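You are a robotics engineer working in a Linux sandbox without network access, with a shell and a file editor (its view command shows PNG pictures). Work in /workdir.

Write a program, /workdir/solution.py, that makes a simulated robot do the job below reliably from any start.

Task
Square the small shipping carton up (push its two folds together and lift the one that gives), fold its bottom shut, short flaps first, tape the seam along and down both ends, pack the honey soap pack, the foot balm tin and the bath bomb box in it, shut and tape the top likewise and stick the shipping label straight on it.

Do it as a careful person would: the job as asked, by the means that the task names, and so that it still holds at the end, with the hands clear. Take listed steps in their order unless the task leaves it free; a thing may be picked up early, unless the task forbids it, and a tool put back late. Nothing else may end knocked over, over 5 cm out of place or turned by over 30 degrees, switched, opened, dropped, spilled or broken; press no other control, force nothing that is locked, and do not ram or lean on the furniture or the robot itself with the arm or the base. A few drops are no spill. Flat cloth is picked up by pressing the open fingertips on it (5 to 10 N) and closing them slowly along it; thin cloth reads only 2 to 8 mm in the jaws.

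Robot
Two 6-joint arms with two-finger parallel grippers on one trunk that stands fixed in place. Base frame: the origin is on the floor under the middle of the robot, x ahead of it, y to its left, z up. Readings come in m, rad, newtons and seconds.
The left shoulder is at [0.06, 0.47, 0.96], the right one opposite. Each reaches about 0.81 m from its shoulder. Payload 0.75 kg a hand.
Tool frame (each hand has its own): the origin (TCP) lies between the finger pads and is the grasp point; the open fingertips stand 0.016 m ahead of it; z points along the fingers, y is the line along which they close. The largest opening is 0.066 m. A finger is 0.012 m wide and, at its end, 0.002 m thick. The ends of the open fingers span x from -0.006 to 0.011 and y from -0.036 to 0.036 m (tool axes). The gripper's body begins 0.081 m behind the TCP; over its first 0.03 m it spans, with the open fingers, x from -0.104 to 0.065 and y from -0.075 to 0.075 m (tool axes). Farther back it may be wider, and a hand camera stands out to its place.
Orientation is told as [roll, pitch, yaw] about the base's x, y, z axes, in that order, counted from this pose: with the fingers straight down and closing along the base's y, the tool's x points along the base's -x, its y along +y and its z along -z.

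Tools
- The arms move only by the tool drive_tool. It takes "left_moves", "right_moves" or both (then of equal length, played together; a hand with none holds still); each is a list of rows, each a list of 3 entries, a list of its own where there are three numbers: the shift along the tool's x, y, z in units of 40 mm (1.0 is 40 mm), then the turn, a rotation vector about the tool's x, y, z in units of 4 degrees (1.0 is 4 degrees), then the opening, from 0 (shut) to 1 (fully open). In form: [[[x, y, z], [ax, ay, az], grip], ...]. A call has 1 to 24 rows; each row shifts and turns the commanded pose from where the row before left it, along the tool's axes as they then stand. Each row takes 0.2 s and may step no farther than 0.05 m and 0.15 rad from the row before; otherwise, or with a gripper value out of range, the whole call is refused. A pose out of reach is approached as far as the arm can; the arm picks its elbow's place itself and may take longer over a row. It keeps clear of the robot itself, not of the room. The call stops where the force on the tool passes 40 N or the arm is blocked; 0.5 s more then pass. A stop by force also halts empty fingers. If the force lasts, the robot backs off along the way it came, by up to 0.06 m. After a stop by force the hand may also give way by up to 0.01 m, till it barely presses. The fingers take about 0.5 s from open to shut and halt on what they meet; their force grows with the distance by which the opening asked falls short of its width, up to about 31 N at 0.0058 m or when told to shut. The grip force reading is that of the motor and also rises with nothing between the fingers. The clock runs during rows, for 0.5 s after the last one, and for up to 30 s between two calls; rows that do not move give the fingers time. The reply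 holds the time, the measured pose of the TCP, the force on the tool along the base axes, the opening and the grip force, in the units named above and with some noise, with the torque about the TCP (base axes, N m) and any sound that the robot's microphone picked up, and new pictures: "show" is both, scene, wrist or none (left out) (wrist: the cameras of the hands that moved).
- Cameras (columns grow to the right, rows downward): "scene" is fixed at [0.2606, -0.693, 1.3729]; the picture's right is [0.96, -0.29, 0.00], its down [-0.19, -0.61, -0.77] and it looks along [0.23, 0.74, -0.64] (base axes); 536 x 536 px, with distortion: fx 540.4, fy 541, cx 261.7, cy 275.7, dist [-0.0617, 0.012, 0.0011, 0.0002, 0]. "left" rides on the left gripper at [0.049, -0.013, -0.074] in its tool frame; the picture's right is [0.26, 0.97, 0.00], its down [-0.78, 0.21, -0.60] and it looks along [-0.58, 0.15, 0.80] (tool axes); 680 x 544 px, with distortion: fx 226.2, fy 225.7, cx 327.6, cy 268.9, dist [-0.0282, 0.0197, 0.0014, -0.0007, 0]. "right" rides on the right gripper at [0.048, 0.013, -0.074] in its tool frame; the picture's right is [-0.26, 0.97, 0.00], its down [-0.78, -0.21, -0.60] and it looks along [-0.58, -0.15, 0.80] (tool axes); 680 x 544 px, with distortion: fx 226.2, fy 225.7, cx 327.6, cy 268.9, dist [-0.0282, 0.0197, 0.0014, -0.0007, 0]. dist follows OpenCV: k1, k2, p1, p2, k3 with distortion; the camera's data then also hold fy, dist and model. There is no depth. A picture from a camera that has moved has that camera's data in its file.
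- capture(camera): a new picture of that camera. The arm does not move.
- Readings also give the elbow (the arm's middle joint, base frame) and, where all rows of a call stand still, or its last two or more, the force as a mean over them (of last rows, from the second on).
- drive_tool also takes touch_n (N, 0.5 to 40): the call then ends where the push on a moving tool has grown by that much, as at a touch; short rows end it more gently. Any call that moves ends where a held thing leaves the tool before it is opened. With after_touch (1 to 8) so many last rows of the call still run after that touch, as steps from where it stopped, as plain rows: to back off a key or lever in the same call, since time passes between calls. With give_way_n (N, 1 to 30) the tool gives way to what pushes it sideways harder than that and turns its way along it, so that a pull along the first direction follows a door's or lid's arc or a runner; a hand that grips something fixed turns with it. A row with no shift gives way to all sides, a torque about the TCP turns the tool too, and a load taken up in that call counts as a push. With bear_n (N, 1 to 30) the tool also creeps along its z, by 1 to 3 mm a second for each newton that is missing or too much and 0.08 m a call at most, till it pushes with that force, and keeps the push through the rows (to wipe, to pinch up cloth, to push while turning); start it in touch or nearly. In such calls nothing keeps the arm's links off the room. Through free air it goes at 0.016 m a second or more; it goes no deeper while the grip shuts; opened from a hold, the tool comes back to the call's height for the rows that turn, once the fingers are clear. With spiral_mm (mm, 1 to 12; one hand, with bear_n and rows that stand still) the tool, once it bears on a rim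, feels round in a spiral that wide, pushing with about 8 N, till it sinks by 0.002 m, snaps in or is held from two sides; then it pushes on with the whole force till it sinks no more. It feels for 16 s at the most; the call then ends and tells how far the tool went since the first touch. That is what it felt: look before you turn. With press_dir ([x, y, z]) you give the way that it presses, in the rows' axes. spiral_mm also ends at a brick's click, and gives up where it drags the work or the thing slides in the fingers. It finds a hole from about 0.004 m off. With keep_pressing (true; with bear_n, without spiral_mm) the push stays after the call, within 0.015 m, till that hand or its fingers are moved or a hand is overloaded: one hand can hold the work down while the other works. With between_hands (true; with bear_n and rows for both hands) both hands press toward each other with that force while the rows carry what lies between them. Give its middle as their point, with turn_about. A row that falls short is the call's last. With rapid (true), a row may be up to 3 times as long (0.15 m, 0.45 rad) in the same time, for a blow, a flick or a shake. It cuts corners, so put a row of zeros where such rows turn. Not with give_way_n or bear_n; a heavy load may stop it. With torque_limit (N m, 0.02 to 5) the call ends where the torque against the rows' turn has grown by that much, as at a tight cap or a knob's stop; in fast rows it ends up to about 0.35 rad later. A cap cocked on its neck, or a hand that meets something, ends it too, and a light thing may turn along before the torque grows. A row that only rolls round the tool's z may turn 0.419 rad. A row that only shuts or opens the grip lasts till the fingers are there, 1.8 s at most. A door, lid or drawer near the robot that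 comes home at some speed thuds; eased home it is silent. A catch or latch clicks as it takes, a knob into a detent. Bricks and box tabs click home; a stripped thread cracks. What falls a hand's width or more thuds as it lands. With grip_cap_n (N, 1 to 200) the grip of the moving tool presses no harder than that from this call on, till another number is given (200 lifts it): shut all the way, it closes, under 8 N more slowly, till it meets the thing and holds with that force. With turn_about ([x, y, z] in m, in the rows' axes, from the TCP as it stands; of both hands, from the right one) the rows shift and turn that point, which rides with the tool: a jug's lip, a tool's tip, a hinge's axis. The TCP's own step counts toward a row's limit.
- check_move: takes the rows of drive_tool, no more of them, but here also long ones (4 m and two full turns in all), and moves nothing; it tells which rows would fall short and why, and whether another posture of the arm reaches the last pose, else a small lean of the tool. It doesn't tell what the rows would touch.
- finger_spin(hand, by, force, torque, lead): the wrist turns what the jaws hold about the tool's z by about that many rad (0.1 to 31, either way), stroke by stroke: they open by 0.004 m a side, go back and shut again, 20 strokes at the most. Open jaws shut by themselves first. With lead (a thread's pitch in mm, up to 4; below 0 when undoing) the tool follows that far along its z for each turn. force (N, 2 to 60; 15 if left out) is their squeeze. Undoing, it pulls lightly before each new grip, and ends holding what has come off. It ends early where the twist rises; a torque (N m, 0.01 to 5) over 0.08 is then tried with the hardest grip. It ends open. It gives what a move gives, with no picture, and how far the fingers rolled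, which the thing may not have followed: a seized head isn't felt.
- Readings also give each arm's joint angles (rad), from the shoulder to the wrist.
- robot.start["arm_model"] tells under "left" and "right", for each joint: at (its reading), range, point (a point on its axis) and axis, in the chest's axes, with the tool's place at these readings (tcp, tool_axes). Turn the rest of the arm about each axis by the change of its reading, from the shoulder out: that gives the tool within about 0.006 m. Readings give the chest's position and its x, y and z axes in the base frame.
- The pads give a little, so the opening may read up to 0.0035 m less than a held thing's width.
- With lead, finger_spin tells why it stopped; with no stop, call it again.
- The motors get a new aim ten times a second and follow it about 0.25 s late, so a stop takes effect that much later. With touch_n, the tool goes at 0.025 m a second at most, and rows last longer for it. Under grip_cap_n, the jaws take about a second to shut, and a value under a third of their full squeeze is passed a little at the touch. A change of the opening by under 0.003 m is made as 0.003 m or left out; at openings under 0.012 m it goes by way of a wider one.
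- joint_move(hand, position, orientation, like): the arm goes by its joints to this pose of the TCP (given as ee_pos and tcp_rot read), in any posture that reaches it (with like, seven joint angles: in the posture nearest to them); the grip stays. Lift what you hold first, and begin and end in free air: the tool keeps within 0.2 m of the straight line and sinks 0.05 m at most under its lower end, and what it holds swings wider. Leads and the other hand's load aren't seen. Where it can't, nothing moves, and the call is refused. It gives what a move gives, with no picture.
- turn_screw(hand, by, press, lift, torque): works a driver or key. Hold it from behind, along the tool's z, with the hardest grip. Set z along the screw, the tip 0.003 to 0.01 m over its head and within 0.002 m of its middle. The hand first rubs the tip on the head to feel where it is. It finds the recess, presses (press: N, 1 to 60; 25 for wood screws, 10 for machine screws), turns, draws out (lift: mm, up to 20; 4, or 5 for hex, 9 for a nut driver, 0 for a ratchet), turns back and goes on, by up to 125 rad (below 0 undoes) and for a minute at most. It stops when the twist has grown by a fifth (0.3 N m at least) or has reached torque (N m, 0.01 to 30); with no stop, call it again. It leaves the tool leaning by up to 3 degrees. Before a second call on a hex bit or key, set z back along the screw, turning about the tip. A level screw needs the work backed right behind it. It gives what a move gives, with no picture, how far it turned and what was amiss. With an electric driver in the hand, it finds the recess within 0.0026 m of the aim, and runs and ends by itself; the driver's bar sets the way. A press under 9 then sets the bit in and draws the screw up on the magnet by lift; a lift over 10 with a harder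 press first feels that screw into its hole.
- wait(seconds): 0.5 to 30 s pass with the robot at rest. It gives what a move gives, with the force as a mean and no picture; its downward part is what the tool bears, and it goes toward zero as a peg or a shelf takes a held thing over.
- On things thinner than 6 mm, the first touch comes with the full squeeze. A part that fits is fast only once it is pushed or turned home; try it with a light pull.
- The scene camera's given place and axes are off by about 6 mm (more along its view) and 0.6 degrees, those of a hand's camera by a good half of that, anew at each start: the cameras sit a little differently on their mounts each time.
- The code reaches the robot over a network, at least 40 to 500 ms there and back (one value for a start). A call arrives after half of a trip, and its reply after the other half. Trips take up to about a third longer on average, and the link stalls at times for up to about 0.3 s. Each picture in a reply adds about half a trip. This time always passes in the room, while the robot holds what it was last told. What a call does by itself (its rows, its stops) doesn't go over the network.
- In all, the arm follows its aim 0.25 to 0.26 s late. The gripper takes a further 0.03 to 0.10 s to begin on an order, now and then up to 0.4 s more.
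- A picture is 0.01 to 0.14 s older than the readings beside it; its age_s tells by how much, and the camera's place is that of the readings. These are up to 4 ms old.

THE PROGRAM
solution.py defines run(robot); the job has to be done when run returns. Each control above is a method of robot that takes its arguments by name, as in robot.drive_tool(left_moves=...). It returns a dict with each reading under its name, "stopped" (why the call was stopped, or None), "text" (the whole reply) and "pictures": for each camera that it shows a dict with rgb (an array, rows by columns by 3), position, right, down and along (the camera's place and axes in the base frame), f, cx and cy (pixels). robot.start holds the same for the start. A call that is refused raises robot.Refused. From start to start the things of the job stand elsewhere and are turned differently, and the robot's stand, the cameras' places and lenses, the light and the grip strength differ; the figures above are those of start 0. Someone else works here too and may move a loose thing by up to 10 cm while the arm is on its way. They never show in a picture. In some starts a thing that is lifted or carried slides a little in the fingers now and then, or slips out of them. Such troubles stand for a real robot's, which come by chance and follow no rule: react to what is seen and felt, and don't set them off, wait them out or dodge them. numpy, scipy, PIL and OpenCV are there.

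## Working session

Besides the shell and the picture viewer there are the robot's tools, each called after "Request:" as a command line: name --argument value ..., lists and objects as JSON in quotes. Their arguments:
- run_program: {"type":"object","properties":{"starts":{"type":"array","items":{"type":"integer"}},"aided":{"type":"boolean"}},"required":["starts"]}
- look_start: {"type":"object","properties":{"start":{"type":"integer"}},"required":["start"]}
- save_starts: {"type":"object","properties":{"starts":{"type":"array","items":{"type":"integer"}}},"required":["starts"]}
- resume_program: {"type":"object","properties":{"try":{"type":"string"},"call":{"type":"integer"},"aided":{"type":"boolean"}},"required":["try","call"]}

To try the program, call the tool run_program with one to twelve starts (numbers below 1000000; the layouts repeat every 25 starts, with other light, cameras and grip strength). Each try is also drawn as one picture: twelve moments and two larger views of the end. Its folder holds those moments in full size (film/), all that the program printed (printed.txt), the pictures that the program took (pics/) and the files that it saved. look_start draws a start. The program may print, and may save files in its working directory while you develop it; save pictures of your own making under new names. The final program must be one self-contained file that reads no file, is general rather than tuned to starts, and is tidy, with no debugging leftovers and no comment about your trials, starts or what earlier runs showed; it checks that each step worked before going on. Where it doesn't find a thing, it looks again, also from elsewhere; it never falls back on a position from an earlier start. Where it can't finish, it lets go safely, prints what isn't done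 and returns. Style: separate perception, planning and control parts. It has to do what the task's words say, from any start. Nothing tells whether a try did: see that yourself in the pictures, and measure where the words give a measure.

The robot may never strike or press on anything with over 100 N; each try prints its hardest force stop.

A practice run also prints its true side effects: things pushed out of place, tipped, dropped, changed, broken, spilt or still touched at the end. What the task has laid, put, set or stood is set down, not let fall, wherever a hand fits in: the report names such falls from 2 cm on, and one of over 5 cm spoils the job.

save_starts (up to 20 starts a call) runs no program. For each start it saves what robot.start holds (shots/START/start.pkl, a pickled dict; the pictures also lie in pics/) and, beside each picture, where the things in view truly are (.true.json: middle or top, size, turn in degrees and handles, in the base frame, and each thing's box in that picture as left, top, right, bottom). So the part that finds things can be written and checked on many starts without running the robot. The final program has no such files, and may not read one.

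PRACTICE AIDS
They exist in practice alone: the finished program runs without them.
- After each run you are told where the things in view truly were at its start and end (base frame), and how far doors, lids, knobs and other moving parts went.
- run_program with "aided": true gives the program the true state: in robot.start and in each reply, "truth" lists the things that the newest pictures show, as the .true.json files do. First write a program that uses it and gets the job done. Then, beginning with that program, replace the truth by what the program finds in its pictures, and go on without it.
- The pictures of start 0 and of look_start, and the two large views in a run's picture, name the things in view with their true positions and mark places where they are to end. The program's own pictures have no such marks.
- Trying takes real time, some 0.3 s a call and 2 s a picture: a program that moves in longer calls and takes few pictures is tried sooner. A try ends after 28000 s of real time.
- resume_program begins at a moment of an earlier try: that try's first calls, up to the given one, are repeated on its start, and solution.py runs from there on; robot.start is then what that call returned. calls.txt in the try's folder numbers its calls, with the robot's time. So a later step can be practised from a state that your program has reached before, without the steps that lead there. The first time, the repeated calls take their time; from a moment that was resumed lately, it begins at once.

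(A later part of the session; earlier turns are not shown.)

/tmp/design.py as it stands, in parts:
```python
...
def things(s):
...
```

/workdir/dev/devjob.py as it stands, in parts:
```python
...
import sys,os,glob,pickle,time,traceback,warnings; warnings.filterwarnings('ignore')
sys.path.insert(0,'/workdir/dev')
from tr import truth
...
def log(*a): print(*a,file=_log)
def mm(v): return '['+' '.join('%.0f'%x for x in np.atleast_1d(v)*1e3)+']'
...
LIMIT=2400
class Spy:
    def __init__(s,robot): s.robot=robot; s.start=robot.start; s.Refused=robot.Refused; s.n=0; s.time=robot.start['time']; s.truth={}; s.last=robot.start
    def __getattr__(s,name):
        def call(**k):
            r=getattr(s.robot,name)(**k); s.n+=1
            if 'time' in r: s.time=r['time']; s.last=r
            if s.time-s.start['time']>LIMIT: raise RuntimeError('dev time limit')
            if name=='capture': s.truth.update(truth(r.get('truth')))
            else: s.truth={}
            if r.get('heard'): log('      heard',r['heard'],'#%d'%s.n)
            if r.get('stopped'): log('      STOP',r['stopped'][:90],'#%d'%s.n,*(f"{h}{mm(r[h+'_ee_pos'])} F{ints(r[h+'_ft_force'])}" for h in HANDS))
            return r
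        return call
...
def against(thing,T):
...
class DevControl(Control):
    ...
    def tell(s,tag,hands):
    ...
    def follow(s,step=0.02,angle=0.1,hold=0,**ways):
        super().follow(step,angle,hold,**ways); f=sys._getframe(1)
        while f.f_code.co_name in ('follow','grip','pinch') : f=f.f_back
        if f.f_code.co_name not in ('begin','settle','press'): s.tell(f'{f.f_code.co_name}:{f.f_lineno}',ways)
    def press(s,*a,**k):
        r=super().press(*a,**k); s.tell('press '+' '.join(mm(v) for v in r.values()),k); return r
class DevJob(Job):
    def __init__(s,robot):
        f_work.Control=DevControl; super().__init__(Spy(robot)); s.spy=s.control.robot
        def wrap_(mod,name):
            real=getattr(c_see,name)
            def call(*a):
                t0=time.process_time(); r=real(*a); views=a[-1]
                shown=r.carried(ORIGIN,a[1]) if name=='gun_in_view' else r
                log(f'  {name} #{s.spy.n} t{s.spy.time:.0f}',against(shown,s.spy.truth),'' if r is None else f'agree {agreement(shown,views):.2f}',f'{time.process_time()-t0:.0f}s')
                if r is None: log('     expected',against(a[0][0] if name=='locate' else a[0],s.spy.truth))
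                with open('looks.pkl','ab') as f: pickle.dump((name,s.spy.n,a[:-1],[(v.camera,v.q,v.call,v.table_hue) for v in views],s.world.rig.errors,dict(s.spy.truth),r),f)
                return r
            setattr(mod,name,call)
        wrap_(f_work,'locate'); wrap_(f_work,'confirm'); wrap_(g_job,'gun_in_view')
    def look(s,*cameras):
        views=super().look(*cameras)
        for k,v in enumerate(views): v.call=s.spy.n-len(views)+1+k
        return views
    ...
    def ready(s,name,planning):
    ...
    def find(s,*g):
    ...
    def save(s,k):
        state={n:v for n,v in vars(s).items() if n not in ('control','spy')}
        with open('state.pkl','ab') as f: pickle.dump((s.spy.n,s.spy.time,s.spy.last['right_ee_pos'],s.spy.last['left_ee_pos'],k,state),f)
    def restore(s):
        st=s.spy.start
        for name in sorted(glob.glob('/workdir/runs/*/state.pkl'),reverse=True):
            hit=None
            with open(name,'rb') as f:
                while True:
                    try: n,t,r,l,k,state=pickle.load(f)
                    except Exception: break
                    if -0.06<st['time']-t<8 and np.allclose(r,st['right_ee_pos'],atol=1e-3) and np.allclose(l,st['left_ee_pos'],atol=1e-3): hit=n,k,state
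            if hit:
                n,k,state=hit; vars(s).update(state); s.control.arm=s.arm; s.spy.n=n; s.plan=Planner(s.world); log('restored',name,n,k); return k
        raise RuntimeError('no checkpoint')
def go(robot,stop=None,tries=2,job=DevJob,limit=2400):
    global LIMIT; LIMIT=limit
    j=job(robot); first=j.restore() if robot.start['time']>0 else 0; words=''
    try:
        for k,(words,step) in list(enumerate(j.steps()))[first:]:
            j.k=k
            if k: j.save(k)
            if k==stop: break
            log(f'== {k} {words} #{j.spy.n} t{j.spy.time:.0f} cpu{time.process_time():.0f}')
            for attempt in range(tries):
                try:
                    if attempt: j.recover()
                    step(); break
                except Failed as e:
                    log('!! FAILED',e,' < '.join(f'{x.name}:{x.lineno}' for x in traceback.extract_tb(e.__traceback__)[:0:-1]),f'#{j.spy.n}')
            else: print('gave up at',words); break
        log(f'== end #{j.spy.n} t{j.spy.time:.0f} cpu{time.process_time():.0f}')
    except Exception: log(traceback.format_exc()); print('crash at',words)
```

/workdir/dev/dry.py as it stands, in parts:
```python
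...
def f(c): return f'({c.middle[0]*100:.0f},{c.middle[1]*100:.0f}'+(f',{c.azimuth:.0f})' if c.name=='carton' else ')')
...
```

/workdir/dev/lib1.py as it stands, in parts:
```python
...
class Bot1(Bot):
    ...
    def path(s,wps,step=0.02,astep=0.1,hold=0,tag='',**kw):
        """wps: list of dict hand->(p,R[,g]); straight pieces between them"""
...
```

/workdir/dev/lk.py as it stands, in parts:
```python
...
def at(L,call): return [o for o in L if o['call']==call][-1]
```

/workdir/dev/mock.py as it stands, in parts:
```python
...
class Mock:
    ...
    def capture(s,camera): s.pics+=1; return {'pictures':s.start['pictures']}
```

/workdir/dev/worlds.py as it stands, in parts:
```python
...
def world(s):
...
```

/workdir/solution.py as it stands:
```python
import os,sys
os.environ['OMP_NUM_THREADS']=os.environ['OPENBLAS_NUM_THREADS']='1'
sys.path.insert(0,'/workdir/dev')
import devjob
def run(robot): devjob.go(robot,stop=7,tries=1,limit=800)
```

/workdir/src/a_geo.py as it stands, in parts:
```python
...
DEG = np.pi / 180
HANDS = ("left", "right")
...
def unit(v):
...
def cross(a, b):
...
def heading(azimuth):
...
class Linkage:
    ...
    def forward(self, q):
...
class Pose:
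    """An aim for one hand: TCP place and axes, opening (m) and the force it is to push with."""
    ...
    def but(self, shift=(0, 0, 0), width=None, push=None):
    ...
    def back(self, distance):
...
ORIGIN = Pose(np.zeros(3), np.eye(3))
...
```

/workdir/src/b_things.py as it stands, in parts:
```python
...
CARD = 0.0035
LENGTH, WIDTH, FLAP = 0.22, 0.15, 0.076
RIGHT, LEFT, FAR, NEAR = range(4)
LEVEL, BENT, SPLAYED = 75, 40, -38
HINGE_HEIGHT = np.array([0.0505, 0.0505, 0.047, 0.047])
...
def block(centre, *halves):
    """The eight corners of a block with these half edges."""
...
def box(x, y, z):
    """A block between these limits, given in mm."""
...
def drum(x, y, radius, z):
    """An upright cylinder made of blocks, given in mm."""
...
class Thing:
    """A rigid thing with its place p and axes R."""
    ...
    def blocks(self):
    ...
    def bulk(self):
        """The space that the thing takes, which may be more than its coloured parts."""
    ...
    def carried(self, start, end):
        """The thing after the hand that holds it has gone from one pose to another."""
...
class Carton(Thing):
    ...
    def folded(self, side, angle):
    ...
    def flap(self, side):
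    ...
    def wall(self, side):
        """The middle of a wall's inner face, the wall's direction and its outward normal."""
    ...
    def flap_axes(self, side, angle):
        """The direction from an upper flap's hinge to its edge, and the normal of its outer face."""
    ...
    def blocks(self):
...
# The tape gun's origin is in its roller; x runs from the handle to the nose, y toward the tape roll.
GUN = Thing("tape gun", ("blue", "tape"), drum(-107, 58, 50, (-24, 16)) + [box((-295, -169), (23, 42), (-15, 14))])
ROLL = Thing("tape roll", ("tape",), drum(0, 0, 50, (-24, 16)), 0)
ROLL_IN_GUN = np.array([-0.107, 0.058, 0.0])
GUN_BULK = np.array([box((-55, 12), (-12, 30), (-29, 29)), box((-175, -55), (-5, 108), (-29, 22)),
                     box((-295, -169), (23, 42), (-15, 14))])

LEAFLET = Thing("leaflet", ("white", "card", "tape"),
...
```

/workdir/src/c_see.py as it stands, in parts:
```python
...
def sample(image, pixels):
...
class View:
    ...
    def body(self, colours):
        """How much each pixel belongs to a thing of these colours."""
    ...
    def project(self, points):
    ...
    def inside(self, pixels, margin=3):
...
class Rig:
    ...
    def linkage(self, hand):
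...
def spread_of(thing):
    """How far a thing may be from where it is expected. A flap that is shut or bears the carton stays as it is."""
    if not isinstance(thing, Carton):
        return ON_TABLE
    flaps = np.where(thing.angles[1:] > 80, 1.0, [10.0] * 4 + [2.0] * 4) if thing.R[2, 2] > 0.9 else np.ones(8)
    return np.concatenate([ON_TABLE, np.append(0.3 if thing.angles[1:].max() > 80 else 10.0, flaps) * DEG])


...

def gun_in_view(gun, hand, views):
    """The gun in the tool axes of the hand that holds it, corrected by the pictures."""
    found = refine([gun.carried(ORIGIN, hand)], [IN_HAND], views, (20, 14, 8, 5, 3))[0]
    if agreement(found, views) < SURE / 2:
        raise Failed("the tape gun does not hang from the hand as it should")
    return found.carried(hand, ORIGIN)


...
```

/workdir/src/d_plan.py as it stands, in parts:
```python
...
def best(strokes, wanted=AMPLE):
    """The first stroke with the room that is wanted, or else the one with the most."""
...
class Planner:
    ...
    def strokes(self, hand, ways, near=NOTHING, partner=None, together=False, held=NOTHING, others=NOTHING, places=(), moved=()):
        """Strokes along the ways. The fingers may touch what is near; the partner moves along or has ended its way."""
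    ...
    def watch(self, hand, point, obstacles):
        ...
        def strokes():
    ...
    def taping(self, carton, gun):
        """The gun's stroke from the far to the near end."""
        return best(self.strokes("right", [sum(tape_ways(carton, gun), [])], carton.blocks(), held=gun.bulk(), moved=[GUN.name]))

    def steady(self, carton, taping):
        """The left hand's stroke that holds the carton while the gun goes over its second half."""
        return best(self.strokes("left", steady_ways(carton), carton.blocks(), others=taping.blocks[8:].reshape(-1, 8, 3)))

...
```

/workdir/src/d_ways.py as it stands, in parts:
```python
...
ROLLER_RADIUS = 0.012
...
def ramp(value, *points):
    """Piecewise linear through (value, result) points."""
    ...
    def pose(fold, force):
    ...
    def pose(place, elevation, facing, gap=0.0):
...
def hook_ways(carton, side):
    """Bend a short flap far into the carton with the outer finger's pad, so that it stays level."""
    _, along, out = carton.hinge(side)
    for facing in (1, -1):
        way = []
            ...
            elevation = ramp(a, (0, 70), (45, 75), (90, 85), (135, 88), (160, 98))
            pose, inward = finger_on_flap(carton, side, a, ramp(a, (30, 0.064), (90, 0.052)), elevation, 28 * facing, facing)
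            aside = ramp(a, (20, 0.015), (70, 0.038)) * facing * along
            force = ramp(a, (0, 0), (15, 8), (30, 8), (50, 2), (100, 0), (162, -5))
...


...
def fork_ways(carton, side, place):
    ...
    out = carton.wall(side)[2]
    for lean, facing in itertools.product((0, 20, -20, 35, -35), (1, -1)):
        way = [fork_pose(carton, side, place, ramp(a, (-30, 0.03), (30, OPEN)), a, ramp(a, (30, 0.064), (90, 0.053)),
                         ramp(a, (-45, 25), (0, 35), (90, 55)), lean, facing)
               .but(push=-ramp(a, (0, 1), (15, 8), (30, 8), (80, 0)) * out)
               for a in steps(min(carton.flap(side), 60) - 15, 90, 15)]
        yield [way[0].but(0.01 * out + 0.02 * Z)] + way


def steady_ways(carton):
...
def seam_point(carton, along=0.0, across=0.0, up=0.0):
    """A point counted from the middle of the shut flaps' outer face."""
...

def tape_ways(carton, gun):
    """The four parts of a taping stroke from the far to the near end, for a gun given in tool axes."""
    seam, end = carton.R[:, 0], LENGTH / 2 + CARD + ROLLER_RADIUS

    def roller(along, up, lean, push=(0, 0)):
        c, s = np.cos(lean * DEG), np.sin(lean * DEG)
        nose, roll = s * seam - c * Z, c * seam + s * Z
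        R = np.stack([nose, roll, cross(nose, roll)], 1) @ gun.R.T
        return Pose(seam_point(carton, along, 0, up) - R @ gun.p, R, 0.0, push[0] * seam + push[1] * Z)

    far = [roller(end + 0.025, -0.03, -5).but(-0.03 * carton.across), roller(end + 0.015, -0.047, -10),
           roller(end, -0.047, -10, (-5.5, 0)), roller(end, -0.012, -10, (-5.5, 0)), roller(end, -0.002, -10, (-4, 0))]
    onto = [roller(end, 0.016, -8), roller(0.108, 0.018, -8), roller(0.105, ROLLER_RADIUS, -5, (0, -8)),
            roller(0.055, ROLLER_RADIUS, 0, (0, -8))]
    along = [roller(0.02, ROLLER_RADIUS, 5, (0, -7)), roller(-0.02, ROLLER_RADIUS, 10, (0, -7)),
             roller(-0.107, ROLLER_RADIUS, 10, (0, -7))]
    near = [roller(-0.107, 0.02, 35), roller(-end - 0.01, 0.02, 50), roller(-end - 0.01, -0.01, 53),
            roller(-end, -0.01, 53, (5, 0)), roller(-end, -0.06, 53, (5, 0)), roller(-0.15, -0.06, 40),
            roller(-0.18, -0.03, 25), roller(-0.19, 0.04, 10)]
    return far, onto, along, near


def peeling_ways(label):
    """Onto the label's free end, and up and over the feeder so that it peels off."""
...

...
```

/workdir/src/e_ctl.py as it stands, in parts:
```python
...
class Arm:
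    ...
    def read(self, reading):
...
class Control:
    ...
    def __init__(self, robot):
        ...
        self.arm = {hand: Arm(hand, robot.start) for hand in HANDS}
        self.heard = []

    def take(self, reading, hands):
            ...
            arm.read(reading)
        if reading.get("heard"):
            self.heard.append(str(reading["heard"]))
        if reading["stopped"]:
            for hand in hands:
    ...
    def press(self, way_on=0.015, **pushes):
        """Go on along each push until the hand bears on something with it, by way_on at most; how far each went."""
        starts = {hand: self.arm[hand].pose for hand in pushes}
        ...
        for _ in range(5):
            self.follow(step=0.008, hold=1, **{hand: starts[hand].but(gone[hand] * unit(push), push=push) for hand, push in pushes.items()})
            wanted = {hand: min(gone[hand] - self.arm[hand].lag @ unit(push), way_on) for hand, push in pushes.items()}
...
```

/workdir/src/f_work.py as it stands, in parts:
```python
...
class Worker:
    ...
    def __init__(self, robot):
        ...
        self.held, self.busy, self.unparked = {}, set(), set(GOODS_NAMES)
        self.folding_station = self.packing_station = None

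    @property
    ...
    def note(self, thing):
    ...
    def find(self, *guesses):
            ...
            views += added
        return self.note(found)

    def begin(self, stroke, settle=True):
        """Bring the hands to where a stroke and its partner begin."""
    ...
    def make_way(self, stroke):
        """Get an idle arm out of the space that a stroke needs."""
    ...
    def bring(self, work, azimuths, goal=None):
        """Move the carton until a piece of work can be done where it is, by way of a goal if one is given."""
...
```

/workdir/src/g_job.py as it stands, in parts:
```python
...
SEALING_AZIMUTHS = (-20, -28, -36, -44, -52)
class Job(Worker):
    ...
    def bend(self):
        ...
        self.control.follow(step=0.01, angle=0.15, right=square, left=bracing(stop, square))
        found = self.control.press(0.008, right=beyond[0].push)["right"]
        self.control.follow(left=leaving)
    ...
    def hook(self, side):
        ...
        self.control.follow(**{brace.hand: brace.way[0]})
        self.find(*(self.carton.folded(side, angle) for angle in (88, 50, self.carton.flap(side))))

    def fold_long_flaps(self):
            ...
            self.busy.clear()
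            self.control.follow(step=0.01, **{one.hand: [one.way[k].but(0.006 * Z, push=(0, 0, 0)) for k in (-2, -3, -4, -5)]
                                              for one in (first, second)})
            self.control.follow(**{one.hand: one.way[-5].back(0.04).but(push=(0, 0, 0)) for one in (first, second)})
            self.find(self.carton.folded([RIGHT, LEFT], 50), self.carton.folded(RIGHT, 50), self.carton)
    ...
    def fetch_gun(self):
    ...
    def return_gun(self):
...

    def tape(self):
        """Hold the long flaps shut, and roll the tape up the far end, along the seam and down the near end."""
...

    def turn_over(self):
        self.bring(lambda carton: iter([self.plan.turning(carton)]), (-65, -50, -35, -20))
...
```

```bash
cd /workdir
python3 - <<'EOF'
def sub(p,a,b):
    s=open(p).read(); assert s.count(a)==1,(p,a,s.count(a)); open(p,'w').write(s.replace(a,b))
p='src/b_things.py'
sub(p,'LEVEL, BENT, SPLAYED = 75, 40, -38','LEVEL, BENT, SPLAYED = 81, 35, -38')
sub(p,'''GUN = Thing("tape gun", ("blue", "tape"), drum(-107, 58, 50, (-24, 16)) + [box((-295, -169), (23, 42), (-15, 14))])
ROLL = Thing("tape roll", ("tape",), drum(0, 0, 50, (-24, 16)), 0)
ROLL_IN_GUN = np.array([-0.107, 0.058, 0.0])
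GUN_BULK = np.array([box((-55, 12), (-12, 30), (-29, 29)), box((-175, -55), (-5, 108), (-29, 22)),
                     box((-295, -169), (23, 42), (-15, 14))])
''','''HANDLE = box((-295, -168), (23, 42), (-15, 13))
STRIP = block(np.array([-0.036, 0.0385, 0.0]), 0.056 * heading(120), 0.0005 * heading(30), 0.024 * Z)
ROLL = Thing("tape roll", ("tape",), drum(0, 0, 51, (-25, 22)), 0)
ROLL_IN_GUN = np.array([-0.106, 0.058, 0.0])
GUN = Thing("tape gun", ("blue", "tape"), [HANDLE, STRIP, *(ROLL.shape + ROLL_IN_GUN), *drum(0, 0, 12, (-24, 24))])
GUN_BULK = np.array([HANDLE, box((-55, 12), (-12, 30), (-29, 29)), box((-175, -55), (-5, 112), (-29, 26))])
''')
p='src/c_see.py'
sub(p,'''np.append(0.3 if thing.angles[1:].max() > 80 else 10.0, flaps)''','''np.append(1.5 if thing.angles[1:].max() > 80 else 10.0, flaps)''')
sub(p,'''def gun_in_view(''','''def short_flap_angle(carton, side, views):
    """The angle at which a folded short flap's edge shows as a step from its lit face to the dim inside."""
    hinge, along, _ = carton.hinge(side)
    angles = np.arange(30, 116, 2)
    outward, face = np.array([carton.flap_axes(side, a) for a in angles]).swapaxes(0, 1)[:, :, None]
    edge = hinge + np.linspace(-0.055, 0.055, 12)[:, None] * along + FLAP * outward + CARD / 2 * face
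    contrast = np.zeros(len(angles))
    for view in views:
        pixels = view.project(edge)
        normal = (view.project(edge + 0.002 * along) - pixels)[..., ::-1] * (1, -1)
        normal *= 2 * np.sign((normal * (view.project(edge + 0.002 * outward) - pixels)).sum(-1, keepdims=True))
        inner, outer, light = pixels - normal, pixels + normal, view.logs.mean(2)
        seen = (view.inside(pixels) & (sample(view.body(carton.colours), inner) > 0.5)
                & (sample(view.hidden * ~view.masks["card"], outer) < 0.5))
        contrast += (np.clip(sample(light, inner) - sample(light, outer), -0.1, 0.3) * seen).mean(1)
    return angles[contrast.argmax()] if contrast.max() > 0.35 else carton.flap(side)


def gun_in_view(''')
p='src/d_ways.py'
sub(p,'''ramp(a, (30, 0.064), (90, 0.052)), elevation, 28 * facing, facing)
            aside = ramp(a, (20, 0.015), (70, 0.038)) * facing * along''','''ramp(a, (30, 0.064), (90, 0.052), (162, 0.049)),
                                          elevation, 32 * facing, facing)
            aside = ramp(a, (10, 0.02), (45, 0.048)) * facing * along''')
sub(p,'''ramp(a, (30, 0.064), (90, 0.053)),
                         ramp(a, (-45, 25), (0, 35), (90, 55)), lean, facing)''','''ramp(a, (30, 0.064), (60, 0.052), (90, 0.045)),
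                         ramp(a, (-45, 25), (0, 38), (30, 53), (60, 60)), lean, facing)''')
sub(p,'''        yield [way[0].but(0.01 * out + 0.02 * Z)] + way

''','''        yield [way[0].but(0.01 * out + 0.02 * Z)] + way + [way[-1].but(-0.009 * out)]

''')
s=open(p).read(); a=s.index('def tape_ways'); b=s.index('def peeling_ways')
s=s[:a]+'''def tape_ways(carton, gun):
    """The legs of a taping stroke for a gun given in tool axes: up the far wall, along the top, down the near wall.

    Each leg is the way up to where the roller is just off the card, and the way over which it rolls.
    """
    seam, end = carton.R[:, 0], LENGTH / 2 + CARD + ROLLER_RADIUS

    def roller(along, up, lean, push=(0, 0)):
        c, s = np.cos(lean * DEG), np.sin(lean * DEG)
        nose, roll = s * seam - c * Z, c * seam + s * Z
        R = np.stack([nose, roll, cross(nose, roll)], 1) @ gun.R.T
        return Pose(seam_point(carton, along, 0, up) - R @ gun.p, R, 0.0, push[0] * seam + push[1] * Z)

    far = ([roller(end + 0.015, 0.06, -5).but(-0.03 * carton.across), roller(end + 0.022, -0.02, -8), roller(end + 0.012, -0.058, -10)],
           [roller(end, up, -10, (-5.5, 0)) for up in (-0.058, -0.012, -0.003)])
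    top = ([roller(end + 0.003, 0.022, -8), roller(0.106, 0.024, -6), roller(0.106, 0.017, -5)],
           [roller(along, ROLLER_RADIUS, lean, (0, -8)) for along, lean in ((0.106, -5), (0.055, 0), (-0.02, 10), (-0.107, 10))])
    near = ([roller(-0.107, 0.022, 35), roller(-end - 0.012, 0.022, 50), roller(-end - 0.012, -0.006, 53)],
            [roller(-end, up, 53, (5, 0)) for up in (-0.006, -0.06)])
    return far, top, near, ([roller(-0.15, -0.06, 40), roller(-0.18, -0.03, 25), roller(-0.19, 0.04, 10)], [])


'''+s[b:]
open(p,'w').write(s)
p='src/d_plan.py'
sub(p,'''        return best(self.strokes("right", [sum(tape_ways(carton, gun), [])], carton.blocks(), held=gun.bulk(), moved=[GUN.name]))''',
'''        way = [pose for coming, rolling in tape_ways(carton, gun) for pose in coming + rolling]
        return best(self.strokes("right", [way], carton.blocks(), held=gun.bulk(), moved=[GUN.name]))''')
sub(p,'taping.blocks[8:]','taping.blocks[10:]')
p='src/e_ctl.py'
sub(p,'''        """Go on along each push until the hand bears on something with it, by way_on at most; how far each went."""''',
'''        """Go on along each added push until the hand bears on something with it, by way_on at most; how far each went."""''')
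sub(p,'''            self.follow(step=0.008, hold=1, **{hand: starts[hand].but(gone[hand] * unit(push), push=push) for hand, push in pushes.items()})''',
'''            self.follow(step=0.008, hold=1, **{hand: starts[hand].but(gone[hand] * unit(push), push=starts[hand].push + push)
                                               for hand, push in pushes.items()})''')
sub(p,'''        if reading.get("heard"):
            self.heard.append(str(reading["heard"]))
''','''        self.rips += str(reading.get("heard")).count("rip")
''')
sub(p,'self.heard = []','self.rips = 0')
p='src/f_work.py'
sub(p,'''        return self.note(found)

''','''        self.views = views
        return self.note(found)

''')
sub(p,'''        self.folding_station = self.packing_station = None
''','''        self.folding_station = self.packing_station = self.views = None
''')
p='src/g_job.py'
sub(p,'press(0.008, right=beyond[0].push)','press(0.008, right=beyond[0].push - square[-1].push)')
sub(p,'''        self.find(*(self.carton.folded(side, angle) for angle in (88, 50, self.carton.flap(side))))
''','''        carton = self.find(self.carton.folded(side, 90), self.carton)
        self.note(carton.folded(side, short_flap_angle(carton, side, self.views)))
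''')
sub(p,'for k in (-2, -3, -4, -5)]','for k in (-2, -3, -4, -5, -6)]')
sub(p,'one.way[-5].back(0.04)','one.way[-6].back(0.04)')
s=open(p).read(); a=s.index('    def tape(self):'); b=s.index('    def turn_over')
s=s[:a]+'''    def sight_gun(self):
        """Bring the gun to the carton's far end, and see how it hangs in the hand."""
        stroke = self.plan.taping(self.carton.folded(range(4), 90), self.held["right"])
        self.make_way(stroke)
        self.begin(stroke)
        hand, gun = self.arm["right"].now, self.held["right"]
        self.held["right"] = gun_in_view(gun, hand, self.watch(gun.carried(ORIGIN, hand).p + 0.04 * Z))

    def set_roller(self, leg):
        """Bring the roller onto the card for a leg of the taping stroke; the way over which it is to roll."""
        coming, rolling = tape_ways(self.carton, self.held["right"])[leg]
        self.control.follow(step=0.012, right=coming)
        self.control.press(0.035, right=rolling[0].push)
        way = unit(rolling[0].push)
        found = way * ((self.arm["right"].pose.p - rolling[0].p) @ way)
        gun = self.held["right"]
        self.held["right"] = gun.at(gun.p - found @ rolling[0].R)
        return [pose.but(found) for pose in rolling]

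    def tape(self):
        """Hold the long flaps shut, and roll the tape up the far end, along the seam and down the near end."""
        self.bring(self.plan.sealing, SEALING_AZIMUTHS)
        self.fetch_gun()
        self.sight_gun()
        self.busy = {"right"}
        hold = self.ready("carton", self.plan.hold)
        self.follow(hold, slice(1, None), step=0.006)
        self.control.press(0.008, left=-16 * Z)
        self.busy = set(HANDS)
        carton = self.find(self.carton.folded(range(4), 90))
        self.control.follow(step=0.005, right=self.set_roller(0))
        top = self.set_roller(1)
        self.control.follow(step=0.007, right=top[:2])
        self.busy = {"right"}
        self.control.follow(left=hold.way[0])
        steady = self.plan.steady(carton, self.plan.taping(carton, self.held["right"]))
        self.begin(steady)
        self.follow(steady, slice(1, None), step=0.01)
        self.control.press(0.008, left=-12 * Z)
        self.control.follow(step=0.007, right=top[2:])
        self.control.follow(step=0.005, right=self.set_roller(2))
        self.control.follow(step=0.012, right=tape_ways(carton, self.held["right"])[3][0])
        self.control.follow(left=steady.way[1::-1])
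        self.busy.clear()
        self.return_gun()
        self.find(carton)

'''+s[b:]
open(p,'w').write(s)
p='dev/devjob.py'
sub(p,'''            if r.get('heard'): log('      heard',r['heard'],'#%d'%s.n)''','''            if r.get('heard'): log('      heard',r['heard'],'#%d'%s.n,s.where(r) if s.where else '')''')
sub(p,'''class Spy:
''','''TRACE=set()
class Spy:
    where=None
''')
sub(p,'''        super().follow(step,angle,hold,**ways); f=sys._getframe(1)
        while f.f_code.co_name in ('follow','grip','pinch') : f=f.f_back
''','''        f=sys._getframe(1)
        while f.f_code.co_name in ('follow','grip','pinch') : f=f.f_back
        name=f.f_code.co_name; e_ctl.ROWS_PER_CALL=2 if name+'/2' in TRACE else 24
        if name in TRACE and all(isinstance(w,list) for w in ways.values()):
            for k,poses in enumerate(zip(*ways.values())):
                super().follow(step,angle,0,**dict(zip(ways,poses))); s.tell(f'  {name}.{k}',ways); s.job.peek()
            return
        super().follow(step,angle,hold,**ways)
''')
sub(p,'''        def wrap_(mod,name):''','''        s.control.job=s
        def where(r):
            if 'right' not in s.held: return ''
            g=s.held['right'].carried(ORIGIN,s.arm['right'].linkage.forward(np.delete(r['right_joint angles'],2)))
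            return 'roller'+mm((g.p-seam_point(s.carton))@s.carton.R)
        s.spy.where=where
        def wrap_(mod,name):''')
sub(p,'''    def look(s,*cameras):''','''    def peek(s,camera='scene'):
        s.spy.capture(camera=camera); log('        ',against(s.carton,s.spy.truth).split(' err')[-1],*[against(t.carried(ORIGIN,s.arm[h].now),s.spy.truth) for h,t in s.held.items()])
    def set_roller(s,leg):
        r=super().set_roller(leg); log('    roller in hand',mm(s.held['right'].p)); s.peek(); return r
    def hook(s,side):
        super().hook(side); log('  flap seen at',s.carton.flap(side)); s.save(s.k)
    def look(s,*cameras):''')
sub(p,"if n not in ('control','spy')}","if n not in ('control','spy','views')}")
sub(p,'''def go(robot,stop=None,tries=2,job=DevJob,limit=2400):
    global LIMIT; LIMIT=limit
''','''def go(robot,stop=None,tries=2,job=DevJob,limit=2400,trace=()):
    global LIMIT; LIMIT=limit; TRACE.update(trace)
''')
sub(p,"s.control.arm=s.arm;","s.control.arm=s.arm; [setattr(t,'shape',GUN.shape) for t in s.world.things.values() if t.name==GUN.name];")
EOF
export OMP_NUM_THREADS=1; python3 /tmp/k1.py | head -15; time python3 dev/dry.py 2 20 9 1
```

```text
064_start2 320 left 0.0028901175242432497 facing 0.8471517953586897 [0.425 0.003 0.878] [ 63.  52.  48. -34.  78.  74.]
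   0 near 46 1 partner 50 other 50 lee 45 slack 124 [ 62.  15.  86. -30.  53.  87.]
   1 near 21 1 partner 50 other 50 lee 45 slack 122 [ 60.  19.  85. -30.  50.  87.]
   2 near 17 1 partner 50 other 50 lee 45 slack 106 [ 61.  22.  80. -30.  52.  87.]
   3 near 10 1 partner 50 other 50 lee 45 slack 87 [ 61.  26.  73. -29.  56.  85.]
   4 near 15 1 partner 34 other 50 lee 45 slack 67 [ 61.  31.  66. -29.  59.  82.]
   5 near 17 11 partner 22 other 50 lee 45 slack 53 [ 61.  36.  59. -28.  62.  80.]
   6 near 13 1 partner 13 other 50 lee 45 slack 41 [ 61.  41.  54. -29.  66.  79.]
   7 near 13 1 partner 8 other 50 lee 44 slack 33 [ 62.  45.  49. -29.  69.  78.]
   8 near 13 1 partner 15 other 50 lee 39 slack 27 [ 62.  48.  46. -30.  72.  76.]
   9 near 13 1 partner 27 other 50 lee 37 slack 28 [ 62.  49.  46. -31.  72.  77.]
   10 near 13 1 partner 39 other 50 lee 37 slack 32 [ 62.  49.  49. -31.  71.  78.]
   11 near 9 4 partner 50 other 50 lee 38 slack 38 [ 62.  48.  52. -32.  69.  79.]
   12 near 4 2 partner 46 other 50 lee 34 slack 33 [ 62.  50.  49. -33.  74.  76.]
   13 near -5 2 partner 40 other 50 lee 31 slack 30 [ 63.  52.  48. -34.  78.  74.]
2 OK cpu 13 sim 1143 S(42,-2,-45) P(38,2,-60) | ho(49,42) ba(59,42) fo(49,32) | drag(39,-23,-100) | lug(42,-2,-45) | | lug(43,-3,-34) | | clamp(43,-3,-104) | lug(39,2,-42) two(39,2,-42) ho(35,3) fo(39,-2) lug(38,2,-60) ba(42,1) | | lug(41,-1,-32) | | clamp(41,-6,-30) | |
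20 OK cpu 15 sim 1153 S(47,-2,-65) P(45,7,-60) | ho(49,40) ba(59,40) fo(39,40) | drag(48,-21,-87) | lug(47,-6,-27) | lug(47,-2,-65) | lug(48,-7,-41) | | clamp(48,-7,-111) | lug(46,-8,-26) two(46,-8,-26) lug(45,7,-60) ho(48,6) fo(40,8) ba(46,12) | | lug(46,-1,-34) | | | |
1 OK cpu 18 sim 1169 S(41,-2,-65) P(40,3,-46) | ho(49,42) ba(59,42) fo(49,32) | drag(37,-23,-90) | lug(41,-2,-65) | | lug(43,-3,-36) | | clamp(43,-9,-36) clamp(43,-9,-106) | lug(43,-1,-42) two(43,-1,-42) lug(40,3,-46) ho(40,-1) fo(35,3) ba(40,7) | | lug(40,-1,-32) | | clamp(40,-10,-30) | |
9 OK cpu 22 sim 1175 S(47,-2,-45) P(43,5,-63) | ho(49,40) ba(59,40) fo(39,40) | drag(39,-17,-90) | lug(47,-2,-45) | | lug(47,-7,-41) | | clamp(47,-7,-111) | lug(44,-6,-70) lug(46,-4,-29) two(46,-4,-29) lug(43,5,-63) ho(46,4) fo(38,7) ba(44,9) | | lug(46,-3,-36) | | clamp(46,-15,-17) | |
real	0m35.981s
user	1m8.477s
sys	0m0.151s
```

```bash
cd /workdir && cat > dev/ed.py <<'EOF'
def sub(p,a,b):
    p='/workdir/'+p; s=open(p).read(); assert s.count(a)==1,(p,a,s.count(a)); open(p,'w').write(s.replace(a,b))
def cut(p,first,upto,new):
    p='/workdir/'+p; s=open(p).read(); assert s.count(first)==1,(first,s.count(first)); a=s.index(first); b=s.index(upto,a) if upto else len(s); open(p,'w').write(s[:a]+new+s[b:])
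def stub(args):
    open('/workdir/solution.py','w').write(f'''import os,sys
os.environ['OMP_NUM_THREADS']=os.environ['OPENBLAS_NUM_THREADS']='1'
sys.path.insert(0,'/workdir/dev')
import devjob
def run(robot): devjob.go(robot,{args})
''')
EOF
PYTHONPATH=dev python3 - <<'EOF'
from ed import *
sub('src/g_job.py','''        self.begin(stroke)
        hand, gun''','''        self.begin(stroke)
        self.busy = {"right"}
        hand, gun''')
sub('src/g_job.py','''        self.sight_gun()
        self.busy = {"right"}
''','''        self.sight_gun()
''')
stub("stop=8,tries=1,limit=800,trace=['hook','fold_long_flaps','tape/2','clamp']")
EOF
```

```text
(no output)
```

Request:
resume_program --try "064_start2" --call 304 --aided true

```text
start 2: the program ran to its end; ended at 890 s after 399 calls; force stops 1, the hardest at 40 N; side effects: gift carton back bottom is still touched; gift carton front bottom is still touched; picture: runs/065_start2/film.png
truly, at the start (base frame, m): small shipping carton middle [0.445, -0.145, 0.742], turned -90.0 degrees; honey soap pack middle [0.461, 0.181, 0.754], turned 15.0 degrees; small shipping carton inside top [0.4, -0.145, 0.818], turned -90.0 degrees; foot balm tin middle [0.426, 0.086, 0.756], turned -16.0 degrees; bath bomb box middle [0.329, 0.103, 0.761], turned 121.0 degrees; shipping label middle [0.585, 0.125, 0.815], turned -90.0 degrees; small shipping carton left bottom flap middle [0.36, -0.11, 0.748], turned to 0.0 degrees (shut 90.0, open 0.0); small shipping carton front bottom flap middle [0.356, -0.145, 0.742], turned to 0.0 degrees (shut 90.0, open 0.0); small shipping carton back bottom flap middle [0.356, -0.295, 0.751], turned to 0.0 degrees (shut 90.0, open 0.0); small shipping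 carton left wall middle [0.445, -0.11, 0.748], turned to 2.0 degrees (shut 90.0, open 0.0); small shipping carton back wall middle [0.445, -0.295, 0.751], turned to 178.0 degrees (shut 90.0, open 0.0); label feeder middle [0.611, 0.125, 0.777], turned -90.0 degrees; small shipping carton left top flap middle [0.53, -0.11, 0.748], turned to 0.0 degrees (shut 90.0, open 0.0); small shipping carton front top flap middle [0.534, -0.145, 0.742], turned to 0.0 degrees (shut 90.0, open 0.0); small shipping carton back top flap middle [0.534, -0.295, 0.751], turned to 0.0 degrees (shut 90.0, open 0.0)
truly, at the end (base frame, m): small shipping carton middle [0.358, -0.147, 0.863], turned -48.0 degrees; honey soap pack middle [0.494, 0.426, 0.754], turned -5.0 degrees; small shipping carton inside top [0.414, -0.096, 0.909], turned -48.0 degrees; foot balm tin middle [0.597, 0.424, 0.756], turned -20.0 degrees; bath bomb box middle [0.447, 0.348, 0.761], turned 164.0 degrees; shipping label middle [0.585, 0.125, 0.815], turned -90.0 degrees; small shipping carton front bottom flap middle [0.385, -0.123, 0.924], turned to 76.1 degrees (shut 90.0, open 0.0); small shipping carton back bottom flap middle [0.468, -0.056, 0.953], turned to 14.1 degrees (shut 90.0, open 0.0); small shipping carton left bottom flap middle [0.366, -0.045, 0.911], turned to 90.4 degrees (shut 90.0, open 0.0); small shipping carton right bottom flap middle [0.468, -0.152, 0.908], turned to 94.5 degrees (shut 90.0, open 0.0); small shipping carton back wall middle [0.476, -0.048, 0.866], turned to 92.6 degrees (shut 90.0, open 0.0); small shipping carton left wall middle [0.342, -0.015, 0.865], turned to 87.4 degrees (shut 90.0, open 0.0); small shipping carton right wall middle [0.493, -0.18, 0.865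], turned to 87.4 degrees (shut 90.0, open 0.0); small shipping carton front top flap middle [0.35, -0.154, 0.776], turned to -19.2 degrees (shut 90.0, open 0.0); small shipping carton back top flap middle [0.473, -0.051, 0.777], turned to 8.8 degrees (shut 90.0, open 0.0); small shipping carton right top flap middle [0.494, -0.179, 0.78], turned to -0.0 degrees (shut 90.0, open 0.0)
truly, parts that move: small shipping carton left bottom flap turns from 90 (shut) to 0 (open) degrees: 0 at the start, 0 to 152.5 on the way, 90.4 at the end; small shipping carton front bottom flap turns from 90 (shut) to 0 (open) degrees: 0 at the start, -1.3 to 90.3 on the way, 76.1 at the end; small shipping carton back bottom flap turns from 90 (shut) to 0 (open) degrees: 0 at the start, -8 to 36 on the way, 14.1 at the end; small shipping carton left wall turns from 90 (shut) to 0 (open) degrees: 2 at the start, 2 to 134.9 on the way, 87.4 at the end; small shipping carton back wall turns from 90 (shut) to 0 (open) degrees: 178 at the start, 45.1 to 178 on the way, 92.6 at the end; small shipping carton left top flap turns from 90 (shut) to 0 (open) degrees: 0 at the start, 0 to 0 on the way, 0 at the end; small shipping carton front top flap turns from 90 (shut) to 0 (open) degrees: 0 at the start, -21.4 to 1.9 on the way, -19.2 at the end; small shipping carton back top flap turns from 90 (shut) to 0 (open) degrees: 0 at the start, -1.4 to 15.6 on the way, 8.8 at the end
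gave up at fold the long flaps of the bottom
```

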